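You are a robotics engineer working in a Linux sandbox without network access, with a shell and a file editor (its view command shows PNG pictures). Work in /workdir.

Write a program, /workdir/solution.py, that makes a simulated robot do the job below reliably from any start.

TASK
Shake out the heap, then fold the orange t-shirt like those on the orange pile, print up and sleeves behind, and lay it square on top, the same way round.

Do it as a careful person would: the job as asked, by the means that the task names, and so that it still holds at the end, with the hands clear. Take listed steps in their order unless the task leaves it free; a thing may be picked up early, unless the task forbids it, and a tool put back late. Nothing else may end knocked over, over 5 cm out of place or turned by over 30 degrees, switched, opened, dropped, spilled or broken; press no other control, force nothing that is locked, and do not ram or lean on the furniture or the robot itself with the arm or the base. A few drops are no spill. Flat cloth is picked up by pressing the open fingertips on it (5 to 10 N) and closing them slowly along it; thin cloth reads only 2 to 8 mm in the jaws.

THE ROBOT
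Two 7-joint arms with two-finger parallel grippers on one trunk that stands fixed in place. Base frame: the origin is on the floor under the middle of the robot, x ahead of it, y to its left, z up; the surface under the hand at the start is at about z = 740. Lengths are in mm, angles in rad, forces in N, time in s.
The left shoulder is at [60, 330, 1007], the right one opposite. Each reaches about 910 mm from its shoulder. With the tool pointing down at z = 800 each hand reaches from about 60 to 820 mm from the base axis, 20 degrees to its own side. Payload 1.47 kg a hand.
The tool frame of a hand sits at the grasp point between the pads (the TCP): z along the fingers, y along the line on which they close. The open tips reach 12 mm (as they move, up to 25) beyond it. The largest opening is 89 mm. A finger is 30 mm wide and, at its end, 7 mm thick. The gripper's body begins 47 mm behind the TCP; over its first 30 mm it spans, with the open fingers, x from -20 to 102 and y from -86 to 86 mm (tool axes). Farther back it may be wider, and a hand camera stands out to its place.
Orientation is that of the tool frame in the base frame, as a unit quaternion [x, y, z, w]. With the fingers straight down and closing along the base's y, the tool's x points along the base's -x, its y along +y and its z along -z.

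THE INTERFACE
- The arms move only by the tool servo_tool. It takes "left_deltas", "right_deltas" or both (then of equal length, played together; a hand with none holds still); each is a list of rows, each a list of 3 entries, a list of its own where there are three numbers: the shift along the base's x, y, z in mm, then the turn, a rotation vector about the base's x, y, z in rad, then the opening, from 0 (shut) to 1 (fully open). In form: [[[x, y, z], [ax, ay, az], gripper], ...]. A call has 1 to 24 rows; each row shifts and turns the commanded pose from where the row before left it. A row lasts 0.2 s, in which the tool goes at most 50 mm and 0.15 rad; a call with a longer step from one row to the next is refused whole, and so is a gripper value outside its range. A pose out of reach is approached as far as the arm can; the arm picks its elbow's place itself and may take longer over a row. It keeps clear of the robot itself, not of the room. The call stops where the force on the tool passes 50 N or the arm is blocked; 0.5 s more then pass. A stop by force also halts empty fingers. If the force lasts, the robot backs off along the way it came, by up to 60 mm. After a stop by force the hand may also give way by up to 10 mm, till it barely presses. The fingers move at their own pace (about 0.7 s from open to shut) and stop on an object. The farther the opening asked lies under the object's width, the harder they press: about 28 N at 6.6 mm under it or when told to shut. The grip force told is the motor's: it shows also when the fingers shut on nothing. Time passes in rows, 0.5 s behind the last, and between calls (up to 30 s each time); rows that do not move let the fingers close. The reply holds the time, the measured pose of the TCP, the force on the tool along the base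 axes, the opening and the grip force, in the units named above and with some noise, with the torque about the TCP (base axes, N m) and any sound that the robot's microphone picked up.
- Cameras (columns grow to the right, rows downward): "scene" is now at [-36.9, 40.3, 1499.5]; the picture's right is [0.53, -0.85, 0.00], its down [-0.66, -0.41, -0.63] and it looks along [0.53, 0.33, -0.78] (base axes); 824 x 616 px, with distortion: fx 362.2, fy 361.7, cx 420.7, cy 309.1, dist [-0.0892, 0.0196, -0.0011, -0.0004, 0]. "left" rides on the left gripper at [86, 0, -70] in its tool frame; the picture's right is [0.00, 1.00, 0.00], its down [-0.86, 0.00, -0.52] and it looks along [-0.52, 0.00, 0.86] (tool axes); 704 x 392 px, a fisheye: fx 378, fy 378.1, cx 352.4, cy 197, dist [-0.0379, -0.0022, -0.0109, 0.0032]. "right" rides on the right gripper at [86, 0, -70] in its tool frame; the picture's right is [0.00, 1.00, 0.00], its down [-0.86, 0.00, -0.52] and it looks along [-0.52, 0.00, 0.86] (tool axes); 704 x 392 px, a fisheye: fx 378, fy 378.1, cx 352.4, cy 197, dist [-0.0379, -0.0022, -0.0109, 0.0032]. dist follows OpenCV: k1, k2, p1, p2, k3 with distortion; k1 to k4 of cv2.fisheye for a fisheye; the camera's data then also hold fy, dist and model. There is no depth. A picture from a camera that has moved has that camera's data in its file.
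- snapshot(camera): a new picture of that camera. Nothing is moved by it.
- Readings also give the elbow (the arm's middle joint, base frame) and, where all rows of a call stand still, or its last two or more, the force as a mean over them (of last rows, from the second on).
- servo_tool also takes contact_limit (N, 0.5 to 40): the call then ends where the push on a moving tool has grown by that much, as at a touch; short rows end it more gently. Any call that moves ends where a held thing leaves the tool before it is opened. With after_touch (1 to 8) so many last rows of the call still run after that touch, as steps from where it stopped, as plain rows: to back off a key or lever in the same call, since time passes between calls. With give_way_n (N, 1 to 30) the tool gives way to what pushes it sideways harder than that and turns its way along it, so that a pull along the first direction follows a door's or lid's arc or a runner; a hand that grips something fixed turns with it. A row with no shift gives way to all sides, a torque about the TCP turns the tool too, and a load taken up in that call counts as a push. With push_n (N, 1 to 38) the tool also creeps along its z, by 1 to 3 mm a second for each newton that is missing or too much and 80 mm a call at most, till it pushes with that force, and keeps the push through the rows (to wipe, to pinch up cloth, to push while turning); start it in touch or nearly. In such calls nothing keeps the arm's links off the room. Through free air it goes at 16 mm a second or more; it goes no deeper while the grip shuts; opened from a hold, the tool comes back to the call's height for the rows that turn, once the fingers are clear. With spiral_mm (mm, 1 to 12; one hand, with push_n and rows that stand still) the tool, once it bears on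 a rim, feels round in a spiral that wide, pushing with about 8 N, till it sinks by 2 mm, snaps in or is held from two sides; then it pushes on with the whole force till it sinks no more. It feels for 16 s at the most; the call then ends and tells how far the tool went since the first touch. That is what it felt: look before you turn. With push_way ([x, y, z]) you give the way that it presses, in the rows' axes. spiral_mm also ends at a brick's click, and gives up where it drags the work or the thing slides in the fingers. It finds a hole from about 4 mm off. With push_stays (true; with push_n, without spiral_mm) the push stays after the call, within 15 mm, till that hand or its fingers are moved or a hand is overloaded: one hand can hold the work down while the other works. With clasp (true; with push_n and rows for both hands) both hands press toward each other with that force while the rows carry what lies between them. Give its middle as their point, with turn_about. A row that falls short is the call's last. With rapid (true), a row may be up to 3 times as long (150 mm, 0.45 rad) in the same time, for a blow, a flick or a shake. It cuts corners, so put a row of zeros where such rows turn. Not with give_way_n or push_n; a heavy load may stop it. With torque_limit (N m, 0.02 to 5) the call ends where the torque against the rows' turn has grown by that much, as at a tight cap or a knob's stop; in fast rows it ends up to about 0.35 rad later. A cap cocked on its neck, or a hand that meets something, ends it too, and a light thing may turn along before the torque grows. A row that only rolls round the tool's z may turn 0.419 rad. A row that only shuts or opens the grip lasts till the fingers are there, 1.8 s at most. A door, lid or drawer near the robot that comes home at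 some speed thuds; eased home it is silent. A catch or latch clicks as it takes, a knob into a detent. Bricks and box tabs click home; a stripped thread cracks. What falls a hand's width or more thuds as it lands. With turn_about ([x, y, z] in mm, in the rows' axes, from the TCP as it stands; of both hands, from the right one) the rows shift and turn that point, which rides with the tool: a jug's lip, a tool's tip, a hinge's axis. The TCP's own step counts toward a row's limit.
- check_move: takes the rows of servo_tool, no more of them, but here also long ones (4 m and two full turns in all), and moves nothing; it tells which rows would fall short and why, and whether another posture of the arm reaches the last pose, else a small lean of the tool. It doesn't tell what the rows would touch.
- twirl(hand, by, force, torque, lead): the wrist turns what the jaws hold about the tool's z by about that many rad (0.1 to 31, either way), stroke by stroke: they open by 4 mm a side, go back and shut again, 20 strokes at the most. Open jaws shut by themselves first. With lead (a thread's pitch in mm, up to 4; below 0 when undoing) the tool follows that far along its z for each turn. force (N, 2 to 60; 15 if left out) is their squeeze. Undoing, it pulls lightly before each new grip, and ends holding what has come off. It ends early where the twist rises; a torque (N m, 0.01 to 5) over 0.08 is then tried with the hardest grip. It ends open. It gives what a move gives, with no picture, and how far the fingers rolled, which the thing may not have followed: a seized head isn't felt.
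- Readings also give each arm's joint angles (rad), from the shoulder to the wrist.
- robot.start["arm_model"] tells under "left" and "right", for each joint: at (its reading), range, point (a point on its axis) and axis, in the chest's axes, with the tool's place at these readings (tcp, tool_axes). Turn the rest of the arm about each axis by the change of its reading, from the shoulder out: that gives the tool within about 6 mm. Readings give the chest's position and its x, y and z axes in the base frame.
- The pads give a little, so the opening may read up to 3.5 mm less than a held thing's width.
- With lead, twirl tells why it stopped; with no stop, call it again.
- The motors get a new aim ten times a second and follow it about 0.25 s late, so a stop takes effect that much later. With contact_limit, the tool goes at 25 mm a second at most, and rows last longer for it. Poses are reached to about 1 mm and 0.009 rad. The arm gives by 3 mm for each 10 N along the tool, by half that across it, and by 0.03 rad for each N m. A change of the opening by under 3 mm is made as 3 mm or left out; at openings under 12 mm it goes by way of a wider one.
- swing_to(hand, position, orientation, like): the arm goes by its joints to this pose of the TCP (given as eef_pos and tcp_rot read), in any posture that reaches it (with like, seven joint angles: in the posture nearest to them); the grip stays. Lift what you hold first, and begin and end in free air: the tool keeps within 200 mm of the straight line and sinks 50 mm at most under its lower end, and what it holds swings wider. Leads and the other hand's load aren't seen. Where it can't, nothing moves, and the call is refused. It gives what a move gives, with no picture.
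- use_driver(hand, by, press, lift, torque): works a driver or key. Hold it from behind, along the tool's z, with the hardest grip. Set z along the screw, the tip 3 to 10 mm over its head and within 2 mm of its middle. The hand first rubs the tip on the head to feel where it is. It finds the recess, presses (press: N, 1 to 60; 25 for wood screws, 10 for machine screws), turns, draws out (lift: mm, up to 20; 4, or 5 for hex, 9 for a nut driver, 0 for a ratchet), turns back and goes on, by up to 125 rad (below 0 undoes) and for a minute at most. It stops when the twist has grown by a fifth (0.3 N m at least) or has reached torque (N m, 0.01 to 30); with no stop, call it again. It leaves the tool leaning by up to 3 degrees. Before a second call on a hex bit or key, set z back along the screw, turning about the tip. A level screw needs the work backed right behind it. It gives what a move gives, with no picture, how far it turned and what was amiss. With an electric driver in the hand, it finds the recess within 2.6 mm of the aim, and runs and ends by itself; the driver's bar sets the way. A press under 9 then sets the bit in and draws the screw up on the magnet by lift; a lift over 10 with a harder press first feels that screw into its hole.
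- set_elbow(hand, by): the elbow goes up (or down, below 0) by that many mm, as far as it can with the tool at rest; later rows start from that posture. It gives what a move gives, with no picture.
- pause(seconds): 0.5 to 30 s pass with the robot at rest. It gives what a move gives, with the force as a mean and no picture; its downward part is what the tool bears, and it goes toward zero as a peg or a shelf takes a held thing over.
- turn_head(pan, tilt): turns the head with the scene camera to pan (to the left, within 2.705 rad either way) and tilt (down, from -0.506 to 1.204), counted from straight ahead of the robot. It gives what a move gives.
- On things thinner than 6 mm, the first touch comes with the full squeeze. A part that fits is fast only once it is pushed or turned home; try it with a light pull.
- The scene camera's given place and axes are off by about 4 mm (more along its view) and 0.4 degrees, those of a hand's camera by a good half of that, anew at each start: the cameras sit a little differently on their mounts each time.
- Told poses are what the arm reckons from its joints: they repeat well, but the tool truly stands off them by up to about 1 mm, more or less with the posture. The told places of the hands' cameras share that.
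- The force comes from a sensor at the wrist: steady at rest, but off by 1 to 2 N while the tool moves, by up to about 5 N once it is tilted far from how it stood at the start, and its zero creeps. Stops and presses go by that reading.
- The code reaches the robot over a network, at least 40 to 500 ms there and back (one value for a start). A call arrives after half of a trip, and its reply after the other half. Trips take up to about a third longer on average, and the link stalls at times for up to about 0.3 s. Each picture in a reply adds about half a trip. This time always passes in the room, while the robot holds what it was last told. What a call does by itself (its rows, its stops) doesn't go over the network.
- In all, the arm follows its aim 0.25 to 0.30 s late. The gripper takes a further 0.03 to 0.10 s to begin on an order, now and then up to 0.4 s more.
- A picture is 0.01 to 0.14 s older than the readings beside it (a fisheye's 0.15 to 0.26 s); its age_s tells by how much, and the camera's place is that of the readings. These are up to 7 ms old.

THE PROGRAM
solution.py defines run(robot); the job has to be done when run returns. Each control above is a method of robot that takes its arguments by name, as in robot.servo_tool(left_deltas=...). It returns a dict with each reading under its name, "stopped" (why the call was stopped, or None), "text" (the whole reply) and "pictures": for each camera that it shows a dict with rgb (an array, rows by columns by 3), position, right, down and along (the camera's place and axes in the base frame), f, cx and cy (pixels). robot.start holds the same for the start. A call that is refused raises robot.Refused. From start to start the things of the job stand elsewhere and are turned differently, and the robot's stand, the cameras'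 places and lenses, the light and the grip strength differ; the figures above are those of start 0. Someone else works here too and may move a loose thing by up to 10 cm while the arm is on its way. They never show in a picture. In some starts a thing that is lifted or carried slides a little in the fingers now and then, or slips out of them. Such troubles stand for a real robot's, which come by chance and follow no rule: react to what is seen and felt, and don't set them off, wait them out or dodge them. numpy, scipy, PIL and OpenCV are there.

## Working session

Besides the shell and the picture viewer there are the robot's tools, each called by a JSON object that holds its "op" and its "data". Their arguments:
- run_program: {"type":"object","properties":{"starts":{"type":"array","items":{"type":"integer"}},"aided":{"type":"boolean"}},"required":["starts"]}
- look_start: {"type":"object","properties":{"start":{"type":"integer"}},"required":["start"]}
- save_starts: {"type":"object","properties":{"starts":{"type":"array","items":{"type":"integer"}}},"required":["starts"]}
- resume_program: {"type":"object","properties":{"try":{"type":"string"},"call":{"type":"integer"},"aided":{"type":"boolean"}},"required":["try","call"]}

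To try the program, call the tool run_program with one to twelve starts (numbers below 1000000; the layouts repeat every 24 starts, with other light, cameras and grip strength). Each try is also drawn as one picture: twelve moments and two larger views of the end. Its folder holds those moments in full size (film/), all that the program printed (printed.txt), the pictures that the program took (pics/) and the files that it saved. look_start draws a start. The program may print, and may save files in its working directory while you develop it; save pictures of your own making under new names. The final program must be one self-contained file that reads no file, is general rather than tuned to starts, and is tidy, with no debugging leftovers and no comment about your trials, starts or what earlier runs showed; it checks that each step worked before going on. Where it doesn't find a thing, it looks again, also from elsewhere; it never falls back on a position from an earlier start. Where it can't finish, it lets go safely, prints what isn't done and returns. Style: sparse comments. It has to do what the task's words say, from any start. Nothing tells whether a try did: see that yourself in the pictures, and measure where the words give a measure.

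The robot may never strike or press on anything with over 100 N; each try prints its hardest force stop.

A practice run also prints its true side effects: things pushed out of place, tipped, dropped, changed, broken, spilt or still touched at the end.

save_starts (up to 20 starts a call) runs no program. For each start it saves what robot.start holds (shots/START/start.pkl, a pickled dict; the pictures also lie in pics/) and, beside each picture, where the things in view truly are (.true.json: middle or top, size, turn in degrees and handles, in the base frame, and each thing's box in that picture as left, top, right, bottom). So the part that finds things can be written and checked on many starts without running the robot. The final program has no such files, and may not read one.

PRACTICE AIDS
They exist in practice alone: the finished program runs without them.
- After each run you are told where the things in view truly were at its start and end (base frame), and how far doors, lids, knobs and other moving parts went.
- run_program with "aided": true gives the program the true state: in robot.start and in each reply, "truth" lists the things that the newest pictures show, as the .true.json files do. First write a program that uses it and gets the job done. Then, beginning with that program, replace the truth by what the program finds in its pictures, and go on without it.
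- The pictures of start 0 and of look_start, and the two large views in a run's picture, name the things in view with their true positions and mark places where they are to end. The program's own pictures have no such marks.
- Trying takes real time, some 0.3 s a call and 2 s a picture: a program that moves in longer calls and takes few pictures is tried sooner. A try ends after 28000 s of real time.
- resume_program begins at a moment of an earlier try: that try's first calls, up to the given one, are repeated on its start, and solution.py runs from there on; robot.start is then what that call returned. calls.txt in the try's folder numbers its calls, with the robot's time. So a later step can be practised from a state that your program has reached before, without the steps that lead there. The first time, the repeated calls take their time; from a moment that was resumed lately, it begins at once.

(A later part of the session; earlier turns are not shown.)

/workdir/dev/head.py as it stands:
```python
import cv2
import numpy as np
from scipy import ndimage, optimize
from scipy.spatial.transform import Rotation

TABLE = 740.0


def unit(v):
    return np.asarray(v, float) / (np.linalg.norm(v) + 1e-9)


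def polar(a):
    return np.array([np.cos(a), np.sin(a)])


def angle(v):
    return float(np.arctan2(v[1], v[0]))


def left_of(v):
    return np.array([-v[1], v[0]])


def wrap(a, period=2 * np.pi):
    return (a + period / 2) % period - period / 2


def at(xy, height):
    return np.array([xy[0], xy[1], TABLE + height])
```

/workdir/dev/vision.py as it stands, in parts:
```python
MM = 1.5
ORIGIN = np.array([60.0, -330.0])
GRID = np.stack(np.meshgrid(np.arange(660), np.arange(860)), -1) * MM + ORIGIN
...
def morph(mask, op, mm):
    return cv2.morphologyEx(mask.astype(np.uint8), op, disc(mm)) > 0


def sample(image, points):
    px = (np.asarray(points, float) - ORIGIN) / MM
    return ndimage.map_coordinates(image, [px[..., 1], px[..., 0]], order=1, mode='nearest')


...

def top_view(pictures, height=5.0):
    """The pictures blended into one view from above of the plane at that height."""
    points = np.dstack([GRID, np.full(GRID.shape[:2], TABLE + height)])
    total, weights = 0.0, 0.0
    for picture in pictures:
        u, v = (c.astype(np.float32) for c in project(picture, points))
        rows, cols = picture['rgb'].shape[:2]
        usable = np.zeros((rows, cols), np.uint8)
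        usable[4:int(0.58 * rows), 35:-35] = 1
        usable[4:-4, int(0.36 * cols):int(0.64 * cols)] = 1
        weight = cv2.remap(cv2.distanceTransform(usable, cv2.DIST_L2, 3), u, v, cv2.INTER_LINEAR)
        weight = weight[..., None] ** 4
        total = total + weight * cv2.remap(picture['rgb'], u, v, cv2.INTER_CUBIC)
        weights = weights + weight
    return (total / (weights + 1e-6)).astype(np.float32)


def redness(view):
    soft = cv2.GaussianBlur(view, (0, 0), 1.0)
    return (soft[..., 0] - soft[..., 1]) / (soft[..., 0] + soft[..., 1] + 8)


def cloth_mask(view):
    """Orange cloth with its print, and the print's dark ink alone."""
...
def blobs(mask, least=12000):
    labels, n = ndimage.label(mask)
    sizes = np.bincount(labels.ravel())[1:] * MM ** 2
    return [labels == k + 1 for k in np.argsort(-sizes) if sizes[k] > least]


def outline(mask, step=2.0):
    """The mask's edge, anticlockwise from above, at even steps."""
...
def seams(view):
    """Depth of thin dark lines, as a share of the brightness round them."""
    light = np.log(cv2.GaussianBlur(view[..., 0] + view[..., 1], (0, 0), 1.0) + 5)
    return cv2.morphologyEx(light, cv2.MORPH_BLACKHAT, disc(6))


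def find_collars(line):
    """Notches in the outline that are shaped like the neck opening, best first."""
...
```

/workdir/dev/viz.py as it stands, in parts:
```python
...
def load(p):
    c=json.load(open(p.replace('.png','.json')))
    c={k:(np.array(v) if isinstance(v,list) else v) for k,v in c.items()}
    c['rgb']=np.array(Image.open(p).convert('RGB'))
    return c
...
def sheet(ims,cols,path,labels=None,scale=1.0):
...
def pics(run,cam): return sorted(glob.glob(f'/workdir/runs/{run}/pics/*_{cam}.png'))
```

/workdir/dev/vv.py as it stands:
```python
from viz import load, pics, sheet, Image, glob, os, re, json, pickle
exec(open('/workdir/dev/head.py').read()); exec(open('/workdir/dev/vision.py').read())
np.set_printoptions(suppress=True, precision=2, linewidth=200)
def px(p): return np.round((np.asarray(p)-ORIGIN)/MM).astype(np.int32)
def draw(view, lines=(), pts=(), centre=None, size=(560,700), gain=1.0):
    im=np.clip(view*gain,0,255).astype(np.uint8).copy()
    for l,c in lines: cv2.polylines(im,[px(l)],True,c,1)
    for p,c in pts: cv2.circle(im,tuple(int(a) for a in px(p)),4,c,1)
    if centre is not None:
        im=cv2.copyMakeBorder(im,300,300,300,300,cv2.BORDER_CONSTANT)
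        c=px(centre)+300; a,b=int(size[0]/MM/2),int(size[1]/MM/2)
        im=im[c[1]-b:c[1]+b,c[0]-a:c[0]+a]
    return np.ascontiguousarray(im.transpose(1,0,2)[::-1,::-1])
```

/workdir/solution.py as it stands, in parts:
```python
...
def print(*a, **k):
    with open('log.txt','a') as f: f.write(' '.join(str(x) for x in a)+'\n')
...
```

View /workdir/pics/a.png

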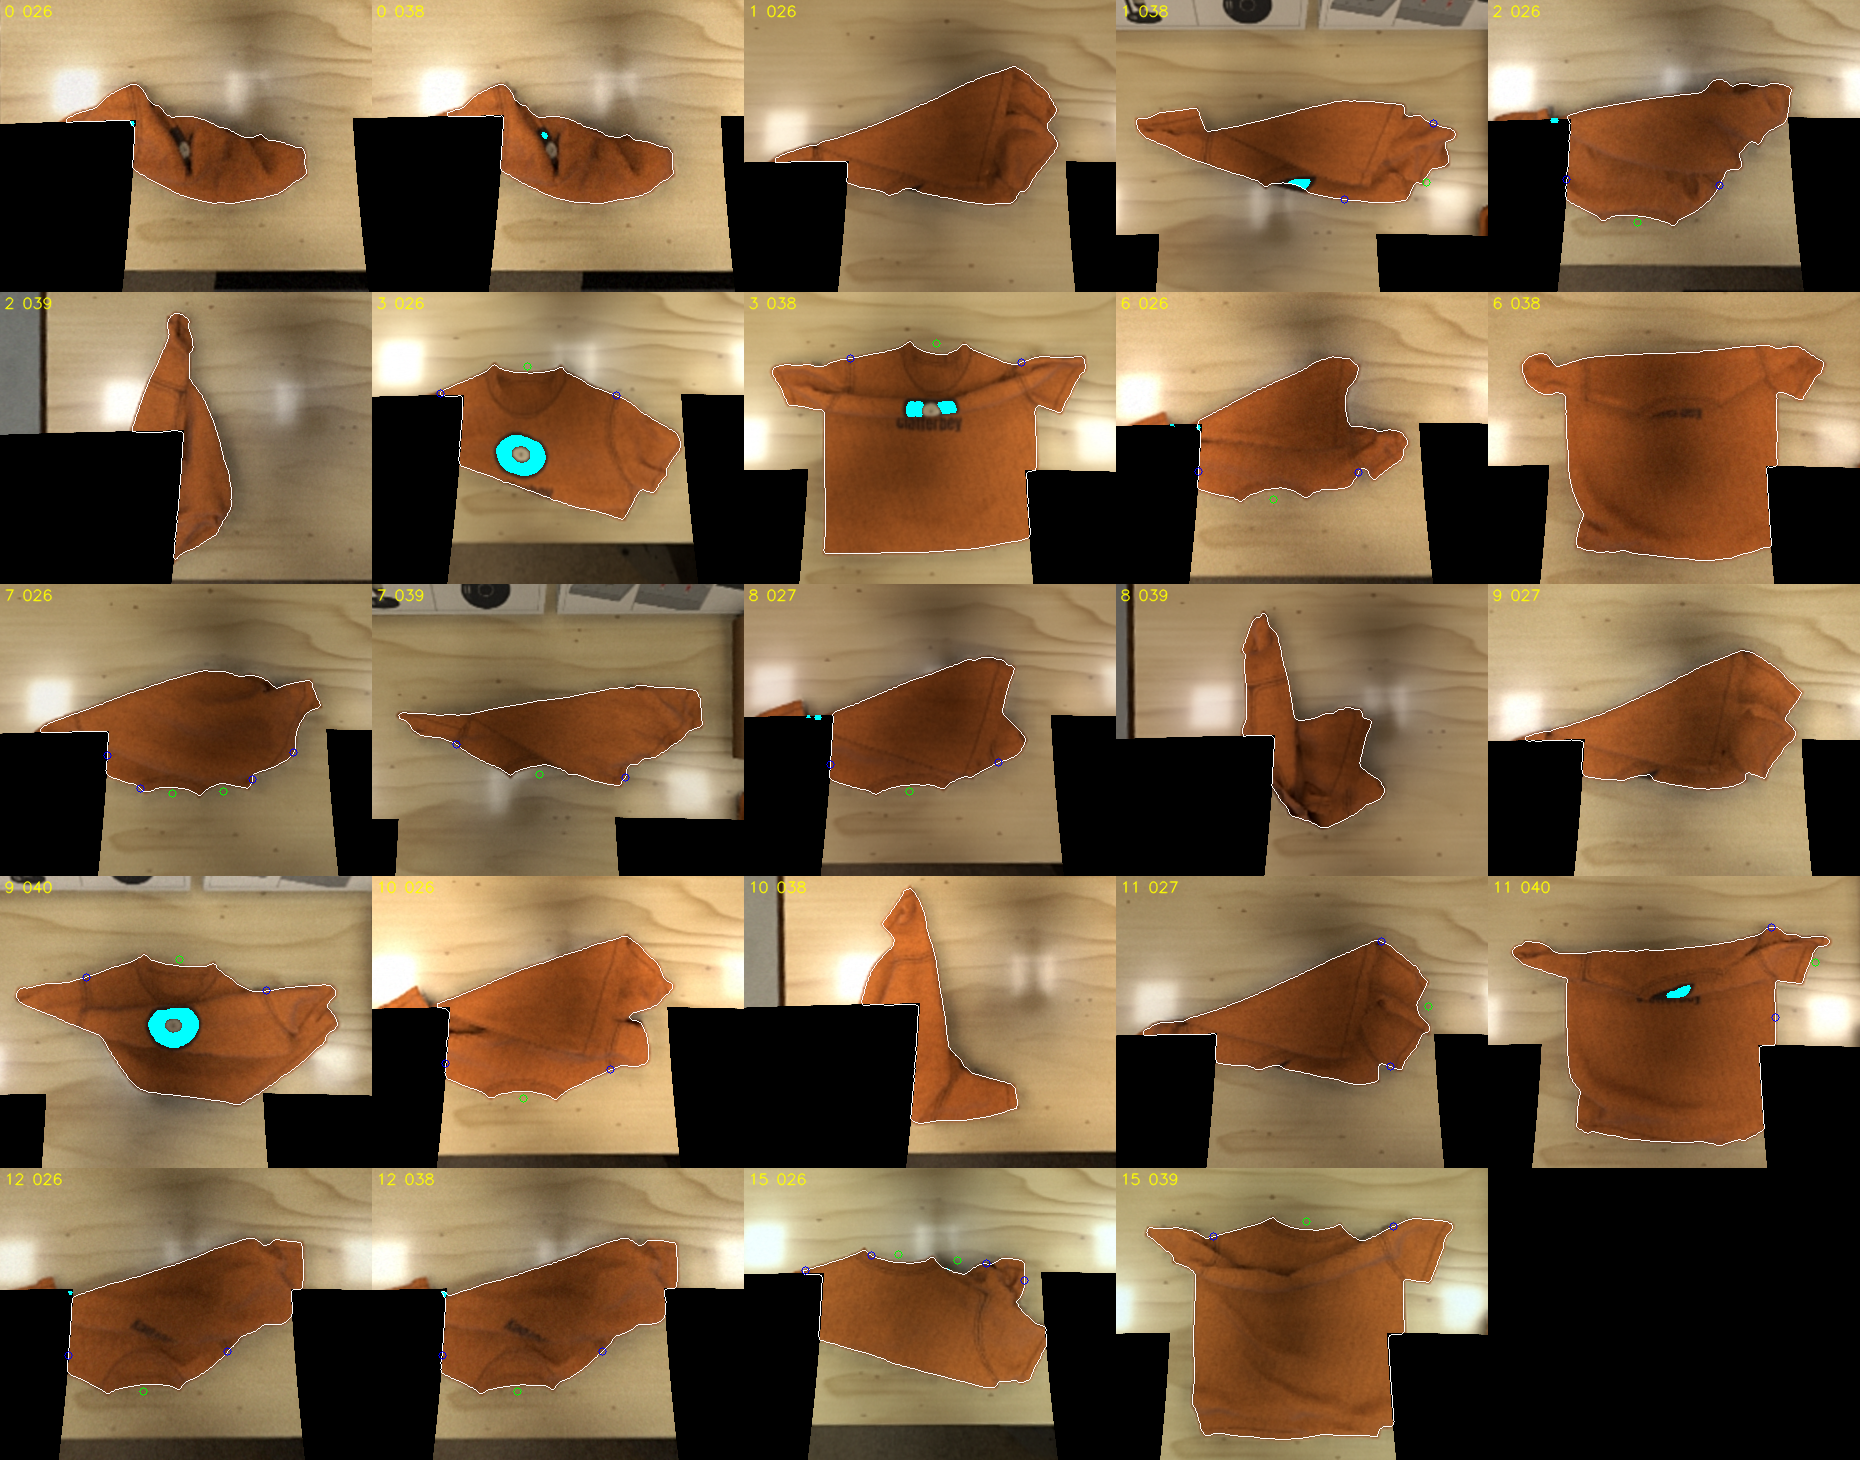

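```bash
cd /workdir/dev; cat > motion.py <<'E'
HANDS = ('left', 'right')
SHOULDER = {'left': np.array([60.0, 330.0, 1007.0]), 'right': np.array([60.0, -330.0, 1007.0])}
REACH = 630.0
PINCH = 0.45

# A pose is [x, y, z, heading of the tool's x, lean toward x, lean toward y, opening].


class Trouble(Exception):
    """A step did not work; the hands have to let go and look again."""


def rotation(pose):
    return Rotation.from_rotvec([pose[5], -pose[4], 0]) * Rotation.from_euler('xz', [np.pi, pose[3]])


def stretch(hand, position, lean):
    """Distance from the shoulder to the wrist."""
    tilt = np.linalg.norm(lean)
    axis = np.append(unit(lean) * np.sin(tilt), -np.cos(tilt))
    to_wrist = position - 247 * axis - SHOULDER[hand]
    along = to_wrist @ axis
    return np.hypot(along, np.linalg.norm(to_wrist - along * axis) - 76)


def outward(hand, position):
    return angle(np.asarray(position)[:2] - SHOULDER[hand][:2])


def needed_lean(hand, position, way=None, most=1.2):
    way = polar(outward(hand, position) if way is None else way)
    tilts = np.arange(0, most + 0.01, 0.04)
    stretches = np.array([stretch(hand, position, way * t) for t in tilts])
    easy = stretches < REACH - 15
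    return way * tilts[np.argmax(easy) if easy.any() else np.argmin(stretches)]


def depth(pose):
    """How far the open hand's lowest point lies under the TCP."""
    half = 7 + 44.5 * pose[6]
    points = [[x, s * y, z] for s in (-1, 1) for x, y, z in (
        (-15, half, 24), (15, half, 24), (-20, half + 40, -47), (20, half + 40, -47), (102, 25, -47))]
    return -rotation(pose).apply(points)[:, 2].min()


def make_pose(hand, position, heading, opening=0.0, lean=None):
    lean = needed_lean(hand, position) if lean is None else lean
    return np.concatenate([position, [heading], lean, [opening]])


def hover(hand, xy, gap, heading, opening=0.0):
    """The pose that keeps the fingertips at xy, that far over the table."""
    lean = needed_lean(hand, at(xy, gap + 24), most=0.85 if gap < 150 else 1.2)
    pose = np.concatenate([at(xy, 0), [heading], lean, [opening]])
    pose[:2] -= 15 * rotation(pose).apply([0, 0, 1])[:2]
    pose[2] += gap + depth(pose)
    return pose


def pinch_pose(hand, xy, across, opening=PINCH):
    """Both fingertips on the table round xy, closing as nearly along `across` as the reach allows."""
    out = outward(hand, xy)
    wanted = wrap(across + np.pi / 2 - out, np.pi)
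    for share in np.linspace(1, 0, 7):
        heading = out + share * wanted
        lean = needed_lean(hand, at(xy, 24), heading, most=0.8)
        tilt = np.linalg.norm(lean)
        back = 24 * np.sin(tilt) - 15 * np.cos(tilt) * min(1, tilt / 0.15)
        pose = np.concatenate([at(xy - back * polar(heading), 0), [heading], lean, [opening]])
        pose[2] += depth(pose)
        if stretch(hand, pose[:3], lean) < REACH:
            return pose
    return None


def changed(pose, shift=(0, 0, 0), opening=None):
    pose = pose.copy()
    pose[:3] += shift
    if opening is not None:
        pose[6] = opening
    return pose


class Arms:
    def __init__(self, robot):
        self.robot = robot
        self.pose = {}
        for hand, sense in zip(HANDS, (1, -1)):
            heading = outward(hand, robot.start[hand + '_eef_pos']) + sense * robot.start[hand + '_joint angles'][6]
            self.pose[hand] = np.array([0, 0, 0, heading, 0, 0, min(1, robot.start[hand + '_gripper_width'] / 88)])
        self.read(robot.start)

    def read(self, reply):
        self.reply = reply
        for hand, pose in self.pose.items():
            turn = Rotation.from_quat(reply[hand + '_tcp_rot'])
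            axis = turn.apply([0, 0, 1])
            pose[:3] = reply[hand + '_eef_pos']
            pose[4:6] = unit(axis[:2]) * np.arccos(np.clip(-axis[2], -1, 1))
            upright = Rotation.from_rotvec([-pose[5], pose[4], 0]) * turn
            pose[3] += wrap(angle(upright.apply([1, 0, 0])) - pose[3])

    def force(self, hand):
        return np.array(self.reply[hand + '_wrist_force'])

    def holds(self, hand):
        return self.reply[hand + '_gripper_width'] > 1.0

    def go(self, paths, step=48.0, **options):
        """Move the hands in step with each other through their lists of poses."""
        paths = {hand: np.vstack([self.pose[hand], path]) for hand, path in paths.items()}
        turn = 0.42 if options.get('rapid') else 0.14
        rows = {hand: [] for hand in paths}
        for leg in np.stack(list(paths.values()), 1)[1:] - np.stack(list(paths.values()), 1)[:-1]:
            need = np.maximum(np.linalg.norm(leg[:, :3], axis=1) / step,
                              (np.abs(leg[:, 3]) + np.linalg.norm(leg[:, 4:6], axis=1)) / turn)
            count = max(1, int(np.ceil(need.max())))
            for hand, change in zip(paths, leg):
                rows[hand] += [change / count] * count
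        poses = {hand: paths[hand][0] + np.cumsum([np.zeros(7)] + rows[hand], axis=0) for hand in paths}
        for first in range(0, len(next(iter(rows.values()))), 24):
            deltas = {}
            for hand in paths:
                part = poses[hand][first:first + 25]
                deltas[hand + '_deltas'] = [
                    [(b - a)[:3].tolist(), (rotation(b) * rotation(a).inv()).as_rotvec().tolist(),
                     float(np.clip(round(b[6], 3), 0, 1))] for a, b in zip(part, part[1:])]
                self.pose[hand][6] = np.clip(part[-1][6], 0, 1)
            self.read(self.robot.servo_tool(**deltas, **options))
            if self.reply['stopped']:
                raise Trouble(self.reply['stopped'])
        return max(np.linalg.norm(self.pose[hand][:3] - path[-1, :3]) for hand, path in paths.items())

    def pinch(self, poses, thickness=4.0, force=7.0):
        """Come down on the cloth, press on it and close the fingers along it."""
        above = {hand: changed(pose, (0, 0, thickness + 70)) for hand, pose in poses.items()}
        for _ in range(3):
            if self.go(above, step=90, rapid=True) < 8:
                break
        else:
            raise Trouble('the cloth is out of reach')
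        self.go({hand: changed(pose, (0, 0, thickness + 2)) for hand, pose in poses.items()}, step=35)
        self.go({hand: [changed(self.pose[hand], opening=share * pose[6]) for share in (1, 1, 0.67, 0.36, 0)]
                 for hand, pose in poses.items()}, push_n=force, push_way=[0, 0, -1])
        if not all(self.holds(hand) for hand in poses):
            raise Trouble('the pinch is empty')

    def release(self, hands, away=(0, 0), opening=0.4):
        self.go({hand: [changed(self.pose[hand], shift, opening) for shift in (
            (0, 0, 0), (away[0] / 2, away[1] / 2, 12), (away[0], away[1], 80))] for hand in hands}, step=40)


E
cat >> vision.py <<'E'


def neckline_depth(view, collar):
    """Strength of the front's deep neck seam below the collar; the back has none there."""
    lines = seams(view)
    t = np.linspace(0.5, np.pi - 0.5, 30)
    return max(np.percentile(sample(lines, collar['middle'] + np.stack(
        [shift + half * np.cos(t), deep * np.sin(t)], 1) @ collar['frame']), 35)
        for half in np.arange(48, 70, 3) for deep in np.arange(52, 82, 2) for shift in (-4, 0, 4))


def run_around(flags, index):
    """First and last index of the run of true flags round the index."""
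    labels, _ = ndimage.label(flags)
    where = np.flatnonzero(labels == labels[index])
    return where[0], where[-1]


def free_table(view, cloth, shirt):
    """The bare bench top round the shirt, and the x of its near and far edges."""
    soft = cv2.GaussianBlur(view, (0, 0), 2.0)
    red, light = redness(soft), soft[..., 1]
    yellow = (soft[..., 1] - soft[..., 2]) / (soft[..., 1] + soft[..., 2] + 8)
    ring = morph(shirt, cv2.MORPH_DILATE, 90) & ~morph(cloth, cv2.MORPH_DILATE, 15) & (light > 0)
    wood_red, wood_yellow, wood_light = (np.median(a[ring]) for a in (red, yellow, light))
    tinted = red > wood_red + 0.22 * (np.median(red[shirt]) - wood_red)
    bare = (yellow > 0.62 * wood_yellow) & (light > 0.5 * wood_light) & ~tinted | shirt
    row, col = (int(c) for c in ndimage.center_of_mass(shirt))
    near, far = run_around(bare[max(0, row - 130):row + 130].mean(0) > 0.55, col)
    right, left = run_around(bare[:, near:far].mean(1) > 0.35, row)
    free = np.zeros_like(bare)
    free[right:left, near:far] = True
    things = morph(tinted & ~morph(shirt, cv2.MORPH_DILATE, 12), cv2.MORPH_OPEN, 6)
    for thing in blobs(things, 3000):
        if not (thing & morph(shirt, cv2.MORPH_DILATE, 16)).any() or (thing & cloth).any():
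            free &= ~thing
    return free, GRID[0, near, 0], GRID[0, far, 0]


E
cat > job.py <<'E'
# The flat shirt's outline: across from its middle line, and down from the collar's tips.
HALF = np.array([[0, 10], [50, 0], [135, 38], [240, 100], [195, 185], [160, 172], [160, 415]], float)
SHIRT = np.vstack([HALF, HALF[:0:-1] * [-1, 1]])


class Job:
    def __init__(self, robot):
        self.robot = robot
        self.arms = Arms(robot)
        self.centre = np.array([470.0, 400.0])

    def look(self, xy=None, height=560.0):
        """Two pictures from one place over xy, which between them see past the fingers."""
        xy = self.centre if xy is None else xy
        rest = make_pose('right', [300, -200, 1050], 0.6, PINCH)
        pictures = []
        for lean in (0.56, 0.16):
            pose = np.array([*at(xy, height), 0, lean, 0, 1])
            pose[:3] -= rotation(pose).apply([86, 0, -70])
            while stretch('left', pose[:3], pose[4:6]) > REACH:
                pose[:3] -= 10 * unit(pose[:3] - SHOULDER['left'])
            self.arms.go({'left': [pose, pose], 'right': [rest, rest]}, step=100, rapid=True)
            pictures.append(self.robot.snapshot(camera='left')['pictures']['left'])
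        return pictures

    def survey(self):
        self.view = top_view(self.look())
        cloth, _ = cloth_mask(self.view)
        found = blobs(cloth)
        shirt = max(found[:2], key=lambda b: GRID[b][:, 1].mean())
        free, self.near, self.far = free_table(self.view, cloth, shirt)
        self.room = (ndimage.distance_transform_edt(free) - ndimage.distance_transform_edt(~free)) * MM
        band = np.flatnonzero((self.room > 0)[:, int((self.near + 180 - ORIGIN[0]) / MM)])
        row = int(ndimage.center_of_mass(shirt)[0])
        rows = free[:, int((self.near + 20 - ORIGIN[0]) / MM):int((self.near + 420 - ORIGIN[0]) / MM)].all(1)
        self.right, self.left = (GRID[k, 0, 1] for k in run_around(rows, row))
        self.centre = np.array([(self.near + self.far) / 2 - 20, (self.left + self.right) / 2])
        self.shirt, self.line = shirt, outline(shirt)
        note('survey', self.near, self.far, self.right, self.left)

    def see_shirt(self):
        self.view = top_view(self.look())
        cloth, self.ink = cloth_mask(self.view)
        found = blobs(cloth & (self.room > -8))
        if not found:
            raise Trouble('the shirt is not in view')
        self.shirt, self.line = found[0], outline(found[0])

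    def lay_trailing(self, height):
        """Lay down what hangs from the left hand so that its lowest tip trails on the right."""
        heading = self.arms.pose['left'][3]
        end = np.array([self.near + 190, min(self.left - 30, self.right + 620)])
        start = end - [0, 1.2 * height]
        self.arms.go({'left': [hover('left', start, height, 0), hover('left', start + [0, 15], height, 0)]})
        self.arms.go({'left': [hover('left', end - [0, 25], 20, 0), hover('left', end, 10, 0)]}, step=42)
        self.arms.release(['left'], (0, 20))
        self.held_at = end

    def shake_heap(self):
        xy = GRID[self.shirt].mean(0)
        grip = hover('left', xy, 45, 0, 0.5)
        self.arms.go({'left': [changed(grip, (0, 0, 110)), grip]})
        self.arms.go({'left': changed(grip, opening=0)})
        if not self.arms.holds('left'):
            raise Trouble('the heap was missed')
        self.arms.go({'left': hover('left', xy, 400, 0)})
        high = self.arms.pose['left'].copy()
        low = changed(high, (0, 0, -80))
        self.arms.go({'left': [low, low, high, high, low, low, high, high]}, step=140, rapid=True)
        self.lay_trailing(380)

    def tip(self, hand, away_from, inset=14):
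        """A pinch on the point of the outline that is farthest from a place."""
        k = np.argmax(np.linalg.norm(self.line - away_from, axis=1))
        around = self.line[np.arange(k - 15, k + 16) % len(self.line)]
        inward = unit(around.mean(0) - self.line[k])
        xy = self.line[k] + inset * inward
        return xy, pinch_pose(hand, xy, angle(inward))

    def hang(self):
        xy, pose = self.tip('left', self.held_at)
        self.arms.pinch({'left': pose}, 6)
        self.arms.go({'left': hover('left', xy, 300, 0)})
        self.lay_trailing(520)

    def carry(self, middle, across, width, gap, turns):
        """Poses of the two hands, `width` apart along the angle `across` from right to left."""
        return {hand: hover(hand, middle + side * width / 2 * polar(across), gap, across + turns[hand])
                for hand, side in zip(HANDS, (1, -1))}

    def glide(self, *stations, **options):
        return self.arms.go({hand: [poses[hand] for poses in stations] for hand in HANDS}, **options)

    def pinch_two(self, points, poses, thickness):
        if any(pose is None for pose in poses.values()):
            raise Trouble('the cloth is out of reach')
        self.arms.pinch(poses, thickness)
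        span = points['left'] - points['right']
        turns = {hand: poses[hand][3] - angle(span) for hand in HANDS}
        return (points['left'] + points['right']) / 2, angle(span), np.linalg.norm(span), turns

    def spread_diagonal(self):
        points, poses = {}, {}
        points['right'], poses['right'] = self.tip('right', self.held_at)
        points['left'], poses['left'] = self.tip('left', points['right'])
        middle, across, width, turns = self.pinch_two(points, poses, 6)
        start = np.array([self.near + 20, self.right + 50 + width / 2])
        end = start + [360, 0]
        square = {hand: -np.pi / 2 * (hand == 'left') for hand in HANDS}
        self.glide(self.carry(middle, across, width, 120, turns), self.carry(start, np.pi / 2, width, 330, turns))
        note('diagonal', width, self.arms.force('left'))
        self.glide(self.carry(end - [25, 0], np.pi / 2, width, 25, turns), self.carry(end, np.pi / 2, width, 10, turns), step=42)
        self.arms.release(HANDS, (15, 0))
        self.held_at = end + [0, width / 2]

    def find_shoulders(self):
        for collar in find_collars(self.line):
            note('collar', collar['width'], collar['dip'], collar['error'], [s[1:] for s in collar['sides']])
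            if collar['error'] < 1.3 and collar['width'] > 80 and min(s[2] for s in collar['sides']) >= 60:
                return collar
        return None

    def plan_flat(self, collar_near, width):
        """Where on the free table the shirt can be laid by two hands: collar's middle and way to the hem."""
        best = (-1e9, None, None)
        edge = np.vstack([np.linspace(a, b, 4, endpoint=False) for a, b in zip(SHIRT, np.roll(SHIRT, -1, 0))])
        for way in np.radians(np.arange(-45, 46, 7.5)) + (0 if collar_near else np.pi):
            down = polar(way)
            across = left_of(down) * (1 if collar_near else -1)
            xs, ys = np.meshgrid(np.arange(self.near, self.far, 10), np.arange(self.right, self.left, 10))
            tops = np.stack([xs.ravel(), ys.ravel()], 1)
            room = sample(self.room, tops[:, None] + edge @ np.array([across, down])).min(1)
            for top, margin in zip(tops[room > -15], room[room > -15]):
                right = top - across * width / 2
                ends = [at(right + 35 * down, 30), at(right + 400 * down, 330)]
                slack = min(REACH - stretch('right', p, polar(outward('right', p)) * t) for p, t in zip(ends, (0.75, 1.1)))
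                score = min(margin, 35) + 2 * min(slack, 0) + 0.1 * min(slack, 60) - 3 * abs(np.sin(way))
                if score > best[0]:
                    best = (score, top, down)
        note('plan', best)
        return best[1:]

    def lay_by_shoulders(self, collar):
        across, down = collar['frame']
        strength = neckline_depth(self.view, collar)
        face_up = strength > 0.04 or (self.ink & self.shirt).sum() * MM ** 2 > 2500
        note('face', strength, (self.ink & self.shirt).sum() * MM ** 2, face_up)
        spots = []
        for side, (end, slope, _) in zip((-1, 1), collar['sides']):
            along = unit(end - collar['middle'] - side * across * collar['width'] / 2)
            spots.append(end - 5 * along + 14 * left_of(along) * side)
        spots.sort(key=lambda p: -(p @ polar(1.1)))
        points = dict(zip(HANDS, spots))
        poses = {hand: pinch_pose(hand, points[hand], angle(down)) for hand in HANDS}
        middle, span, width, turns = self.pinch_two(points, poses, 4)
        # The side that faces away from the body on the table is the one that lay on top.
        top_faces_far = down @ polar(span - np.pi / 2) < 0
        top_faces_far = not top_faces_far
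        collar_near = top_faces_far != face_up
        top, way = self.plan_flat(collar_near, width)
        heading = angle(way) + (np.pi / 2 if collar_near else -np.pi / 2)
        heading = np.pi / 2 + wrap(heading - np.pi / 2)
        end = top + 45 * way
        station = lambda d, gap: self.carry(end + d * way, heading, width - 4, gap, turns)
        first = 400 if collar_near else 430
        self.glide(self.carry(middle, span, width, 150, turns), station(first, 410), step=45)
        self.robot.snapshot(camera='scene')
        note('shoulders', width, self.arms.force('left'), collar_near)
        miss = self.glide(station(first - 60, 370), station(25, 25), station(0, 8), step=42)
        note('miss', miss)
        self.arms.release(HANDS, -15 * way)
        self.held_at = end


E
cat > devhooks.py <<'E'
import os, time, pickle
np.set_printoptions(suppress=True, precision=2, linewidth=200)
T0 = time.time(); STATE = {'t': 0}
START = int(os.getcwd().split('start')[-1].split('_')[0])
def fmt(a):
    if isinstance(a, (float, np.floating)): return f'{a:.3g}' if abs(a) < 100 else f'{a:.0f}'
    if isinstance(a, (list, tuple)): return '[' + ' '.join(fmt(x) for x in a) + ']'
    return str(a)
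def note(*a):
    with open('log.txt', 'a') as f: f.write(f"{STATE['t']:.0f}/{time.time()-T0:.0f} " + ' '.join(fmt(x) for x in a) + '\n')
def truth(tag=''):
    t = STATE.get('truth')
    if t: note('truth', tag, np.array(t['own_corners']).astype(int).tolist(), t['neck'], t['lies_open'], t['top_z'])
_read = Arms.read
def read(self, r):
    STATE['t'] = r['time']
    with open('calls.log', 'a') as f:
        f.write(f"{r['time']} {time.time()-T0:.0f} " + ' '.join(f"| {h[0]} {np.round(r[h+'_eef_pos']).astype(int)} F {r[h+'_wrist_force']} w {r[h+'_gripper_width']} g {r[h+'_gripper_force']}" for h in HANDS) + f" {r['stopped'] or ''}\n")
    _read(self, r)
Arms.read = read
_top_view = top_view
def top_view(pictures, *a, **k):
    v = _top_view(pictures, *a, **k)
    STATE['n'] = STATE.get('n', 0) + 1
    cv2.imwrite(f"view{STATE['n']:02d}.png", np.clip(v, 0, 255).astype(np.uint8)[..., ::-1])
    note('view', STATE['n'])
    return v
def watch(robot):
    snap = robot.snapshot
    def snapshot(**k):
        r = snap(**k)
        for t in r.get('truth') or []:
            if t['name'] == 'orange t-shirt': STATE['truth'] = t
        return r
    robot.snapshot = snapshot


E
cat > mk.sh <<'E'
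#!/bin/bash
cd /workdir/dev; cat head.py motion.py vision.py job.py devhooks.py - > /workdir/solution.py; python3 -m py_compile /workdir/solution.py
E
./mk.sh <<'E'
def run(robot):
    watch(robot)
    job=Job(robot)
    job.survey()
    job.shake_heap()
    last='heap'; n=0
    for k in range(5):
        job.see_shirt(); truth(last)
        if last=='shoulders' or k==4: break
        try:
            collar=job.find_shoulders()
            if last=='diagonal' and collar:
                last='shoulders'; job.lay_by_shoulders(collar)
            elif last=='hang':
                last='diagonal'; job.spread_diagonal()
            elif k<2:
                last='hang'; job.hang()
            else: break
        except Trouble as e:
            note('TROUBLE',e); break
E
python3 - <<'E'
from vv import *
exec(open('motion.py').read())
from scipy.spatial.transform import Rotation as Rot
p=np.array([0,0,0,0.3,0.2,0.1,0])
print(rotation(p).as_matrix(), (Rot.from_rotvec([p[5], -p[4], 0]) * Rot.from_euler('z', p[3] - np.pi) * Rot.from_quat([0, 1, 0, 0])).as_matrix())
ims=[]
for s in (0,1,2,3,6,10,11,15):
    c=load(pics(f'006_start{s}','left')[1]); v=top_view([c]); m,ink=cloth_mask(v)
    shirt=max(blobs(m)[:2],key=lambda b: GRID[b][:,1].mean())
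    free,n,f=free_table(v,m,shirt); print(s,n,f,len(blobs(m)))
    ims.append(draw(v,[(outline(free),(0,255,0))]))
sheet(ims,4,'../pics/a.png',scale=0.5)
for s,k in ((2,3),(3,3),(3,4),(6,3),(8,3),(9,4),(10,3),(12,3),(15,3),(15,4)):
    c=load(pics(f'006_start{s}','left')[k]); v=top_view([c]); m,ink=cloth_mask(v)
    m&=GRID[...,1]>c['position'][1]-300
    print(s,k,neckline_depth(v,find_collars(outline(blobs(m)[0]))[0]))
E
```

```text
[[ 0.93  0.3   0.2 ]
 [ 0.28 -0.95  0.1 ]
 [ 0.22 -0.04 -0.98]] [[ 0.93  0.3   0.2 ]
 [ 0.28 -0.95  0.1 ]
 [ 0.22 -0.04 -0.98]]
0 192.0 724.5 1
1 193.5 727.5 1
2 249.0 781.5 1
3 345.0 880.5 1
6 291.0 823.5 1
10 297.0 826.5 1
11 201.0 729.0 1
15 289.5 825.0 1
2 3 0.0151207745
3 3 0.07336111
3 4 0.057795845
6 3 0.010458182
8 3 0.0139343925
9 4 0.037422054
10 3 0.0061041676
12 3 0.053035393
15 3 0.01025689
15 4 0.019204678
```

View /workdir/pics/a.png

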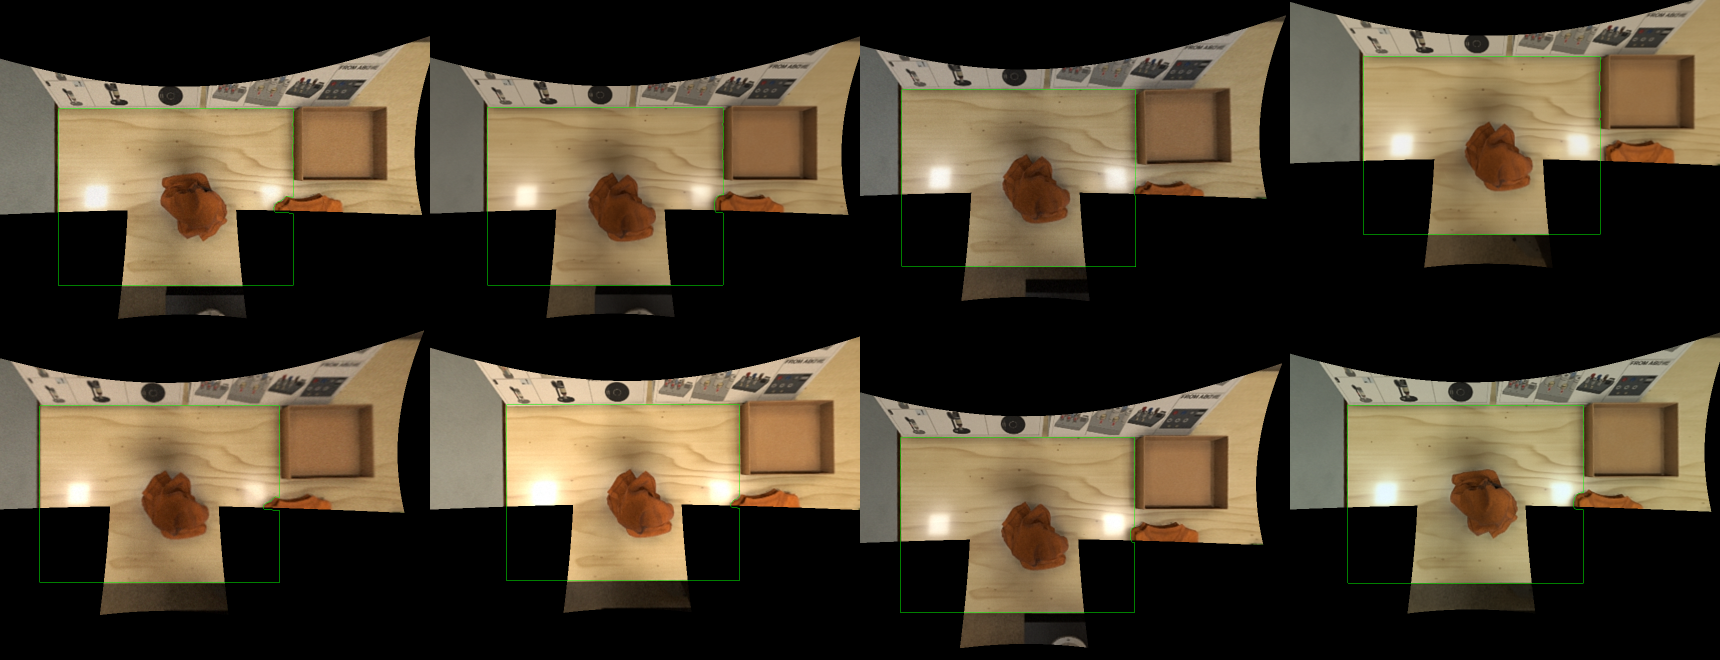

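```bash
cd /workdir/dev; ls -la; cat head.py motion.py
```

```text
total 68
drwxr-xr-x 2 agent agent 4096 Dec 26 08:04 .
drwxr-xr-x 9 agent agent 4096 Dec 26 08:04 ..
-rw-r--r-- 1 agent agent 1572 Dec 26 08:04 devhooks.py
-rw-r--r-- 1 agent agent  531 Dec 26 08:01 head.py
-rw-r--r-- 1 agent agent 9338 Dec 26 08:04 job.py
-rw-r--r-- 1 agent agent 3341 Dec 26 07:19 lib0.py
-rw-r--r-- 1 agent agent 6160 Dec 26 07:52 lib1.py
-rwxr-xr-x 1 agent agent  149 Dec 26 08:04 mk.sh
-rw-r--r-- 1 agent agent 6723 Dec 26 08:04 motion.py
-rw-r--r-- 1 agent agent 7752 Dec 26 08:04 vision.py
-rw-r--r-- 1 agent agent 2247 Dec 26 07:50 viz.py
-rw-r--r-- 1 agent agent  816 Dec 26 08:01 vv.py
import cv2
import numpy as np
from scipy import ndimage, optimize
from scipy.spatial.transform import Rotation

TABLE = 740.0


def unit(v):
    return np.asarray(v, float) / (np.linalg.norm(v) + 1e-9)


def polar(a):
    return np.array([np.cos(a), np.sin(a)])


def angle(v):
    return float(np.arctan2(v[1], v[0]))


def left_of(v):
    return np.array([-v[1], v[0]])


def wrap(a, period=2 * np.pi):
    return (a + period / 2) % period - period / 2


def at(xy, height):
    return np.array([xy[0], xy[1], TABLE + height])


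HANDS = ('left', 'right')
SHOULDER = {'left': np.array([60.0, 330.0, 1007.0]), 'right': np.array([60.0, -330.0, 1007.0])}
REACH = 630.0
PINCH = 0.45

# A pose is [x, y, z, heading of the tool's x, lean toward x, lean toward y, opening].


class Trouble(Exception):
    """A step did not work; the hands have to let go and look again."""


def rotation(pose):
    return Rotation.from_rotvec([pose[5], -pose[4], 0]) * Rotation.from_euler('xz', [np.pi, pose[3]])


def stretch(hand, position, lean):
    """Distance from the shoulder to the wrist."""
    tilt = np.linalg.norm(lean)
    axis = np.append(unit(lean) * np.sin(tilt), -np.cos(tilt))
    to_wrist = position - 247 * axis - SHOULDER[hand]
    along = to_wrist @ axis
    return np.hypot(along, np.linalg.norm(to_wrist - along * axis) - 76)


def outward(hand, position):
    return angle(np.asarray(position)[:2] - SHOULDER[hand][:2])


def needed_lean(hand, position, way=None, most=1.2):
    way = polar(outward(hand, position) if way is None else way)
    tilts = np.arange(0, most + 0.01, 0.04)
    stretches = np.array([stretch(hand, position, way * t) for t in tilts])
    easy = stretches < REACH - 15
    return way * tilts[np.argmax(easy) if easy.any() else np.argmin(stretches)]


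def depth(pose):
    """How far the open hand's lowest point lies under the TCP."""
    half = 7 + 44.5 * pose[6]
    points = [[x, s * y, z] for s in (-1, 1) for x, y, z in (
        (-15, half, 24), (15, half, 24), (-20, half + 40, -47), (20, half + 40, -47), (102, 25, -47))]
    return -rotation(pose).apply(points)[:, 2].min()


def make_pose(hand, position, heading, opening=0.0, lean=None):
    lean = needed_lean(hand, position) if lean is None else lean
    return np.concatenate([position, [heading], lean, [opening]])


def hover(hand, xy, gap, heading, opening=0.0):
    """The pose that keeps the fingertips at xy, that far over the table."""
    lean = needed_lean(hand, at(xy, gap + 24), most=0.85 if gap < 150 else 1.2)
    pose = np.concatenate([at(xy, 0), [heading], lean, [opening]])
    pose[:2] -= 15 * rotation(pose).apply([0, 0, 1])[:2]
    pose[2] += gap + depth(pose)
    return pose


def pinch_pose(hand, xy, across, opening=PINCH):
    """Both fingertips on the table round xy, closing as nearly along `across` as the reach allows."""
    out = outward(hand, xy)
    wanted = wrap(across + np.pi / 2 - out, np.pi)
    for share in np.linspace(1, 0, 7):
        heading = out + share * wanted
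        lean = needed_lean(hand, at(xy, 24), heading, most=0.8)
        tilt = np.linalg.norm(lean)
        back = 24 * np.sin(tilt) - 15 * np.cos(tilt) * min(1, tilt / 0.15)
        pose = np.concatenate([at(xy - back * polar(heading), 0), [heading], lean, [opening]])
        pose[2] += depth(pose)
        if stretch(hand, pose[:3], lean) < REACH:
            return pose
    return None


def changed(pose, shift=(0, 0, 0), opening=None):
    pose = pose.copy()
    pose[:3] += shift
    if opening is not None:
        pose[6] = opening
    return pose


class Arms:
    def __init__(self, robot):
        self.robot = robot
        self.pose = {}
        for hand, sense in zip(HANDS, (1, -1)):
            heading = outward(hand, robot.start[hand + '_eef_pos']) + sense * robot.start[hand + '_joint angles'][6]
            self.pose[hand] = np.array([0, 0, 0, heading, 0, 0, min(1, robot.start[hand + '_gripper_width'] / 88)])
        self.read(robot.start)

    def read(self, reply):
        self.reply = reply
        for hand, pose in self.pose.items():
            turn = Rotation.from_quat(reply[hand + '_tcp_rot'])
            axis = turn.apply([0, 0, 1])
            pose[:3] = reply[hand + '_eef_pos']
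            pose[4:6] = unit(axis[:2]) * np.arccos(np.clip(-axis[2], -1, 1))
            upright = Rotation.from_rotvec([-pose[5], pose[4], 0]) * turn
            pose[3] += wrap(angle(upright.apply([1, 0, 0])) - pose[3])

    def force(self, hand):
        return np.array(self.reply[hand + '_wrist_force'])

    def holds(self, hand):
        return self.reply[hand + '_gripper_width'] > 1.0

    def go(self, paths, step=48.0, **options):
        """Move the hands in step with each other through their lists of poses."""
        paths = {hand: np.vstack([self.pose[hand], path]) for hand, path in paths.items()}
        turn = 0.42 if options.get('rapid') else 0.14
        rows = {hand: [] for hand in paths}
        for leg in np.stack(list(paths.values()), 1)[1:] - np.stack(list(paths.values()), 1)[:-1]:
            need = np.maximum(np.linalg.norm(leg[:, :3], axis=1) / step,
                              (np.abs(leg[:, 3]) + np.linalg.norm(leg[:, 4:6], axis=1)) / turn)
            count = max(1, int(np.ceil(need.max())))
            for hand, change in zip(paths, leg):
                rows[hand] += [change / count] * count
        poses = {hand: paths[hand][0] + np.cumsum([np.zeros(7)] + rows[hand], axis=0) for hand in paths}
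        for first in range(0, len(next(iter(rows.values()))), 24):
            deltas = {}
            for hand in paths:
                part = poses[hand][first:first + 25]
                deltas[hand + '_deltas'] = [
                    [(b - a)[:3].tolist(), (rotation(b) * rotation(a).inv()).as_rotvec().tolist(),
                     float(np.clip(round(b[6], 3), 0, 1))] for a, b in zip(part, part[1:])]
                self.pose[hand][6] = np.clip(part[-1][6], 0, 1)
            self.read(self.robot.servo_tool(**deltas, **options))
            if self.reply['stopped']:
                raise Trouble(self.reply['stopped'])
        return max(np.linalg.norm(self.pose[hand][:3] - path[-1, :3]) for hand, path in paths.items())

    def pinch(self, poses, thickness=4.0, force=7.0):
        """Come down on the cloth, press on it and close the fingers along it."""
        above = {hand: changed(pose, (0, 0, thickness + 70)) for hand, pose in poses.items()}
        for _ in range(3):
            if self.go(above, step=90, rapid=True) < 8:
                break
        else:
            raise Trouble('the cloth is out of reach')
        self.go({hand: changed(pose, (0, 0, thickness + 2)) for hand, pose in poses.items()}, step=35)
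        self.go({hand: [changed(self.pose[hand], opening=share * pose[6]) for share in (1, 1, 0.67, 0.36, 0)]
                 for hand, pose in poses.items()}, push_n=force, push_way=[0, 0, -1])
        if not all(self.holds(hand) for hand in poses):
            raise Trouble('the pinch is empty')

    def release(self, hands, away=(0, 0), opening=0.4):
        self.go({hand: [changed(self.pose[hand], shift, opening) for shift in (
            (0, 0, 0), (away[0] / 2, away[1] / 2, 12), (away[0], away[1], 80))] for hand in hands}, step=40)
```

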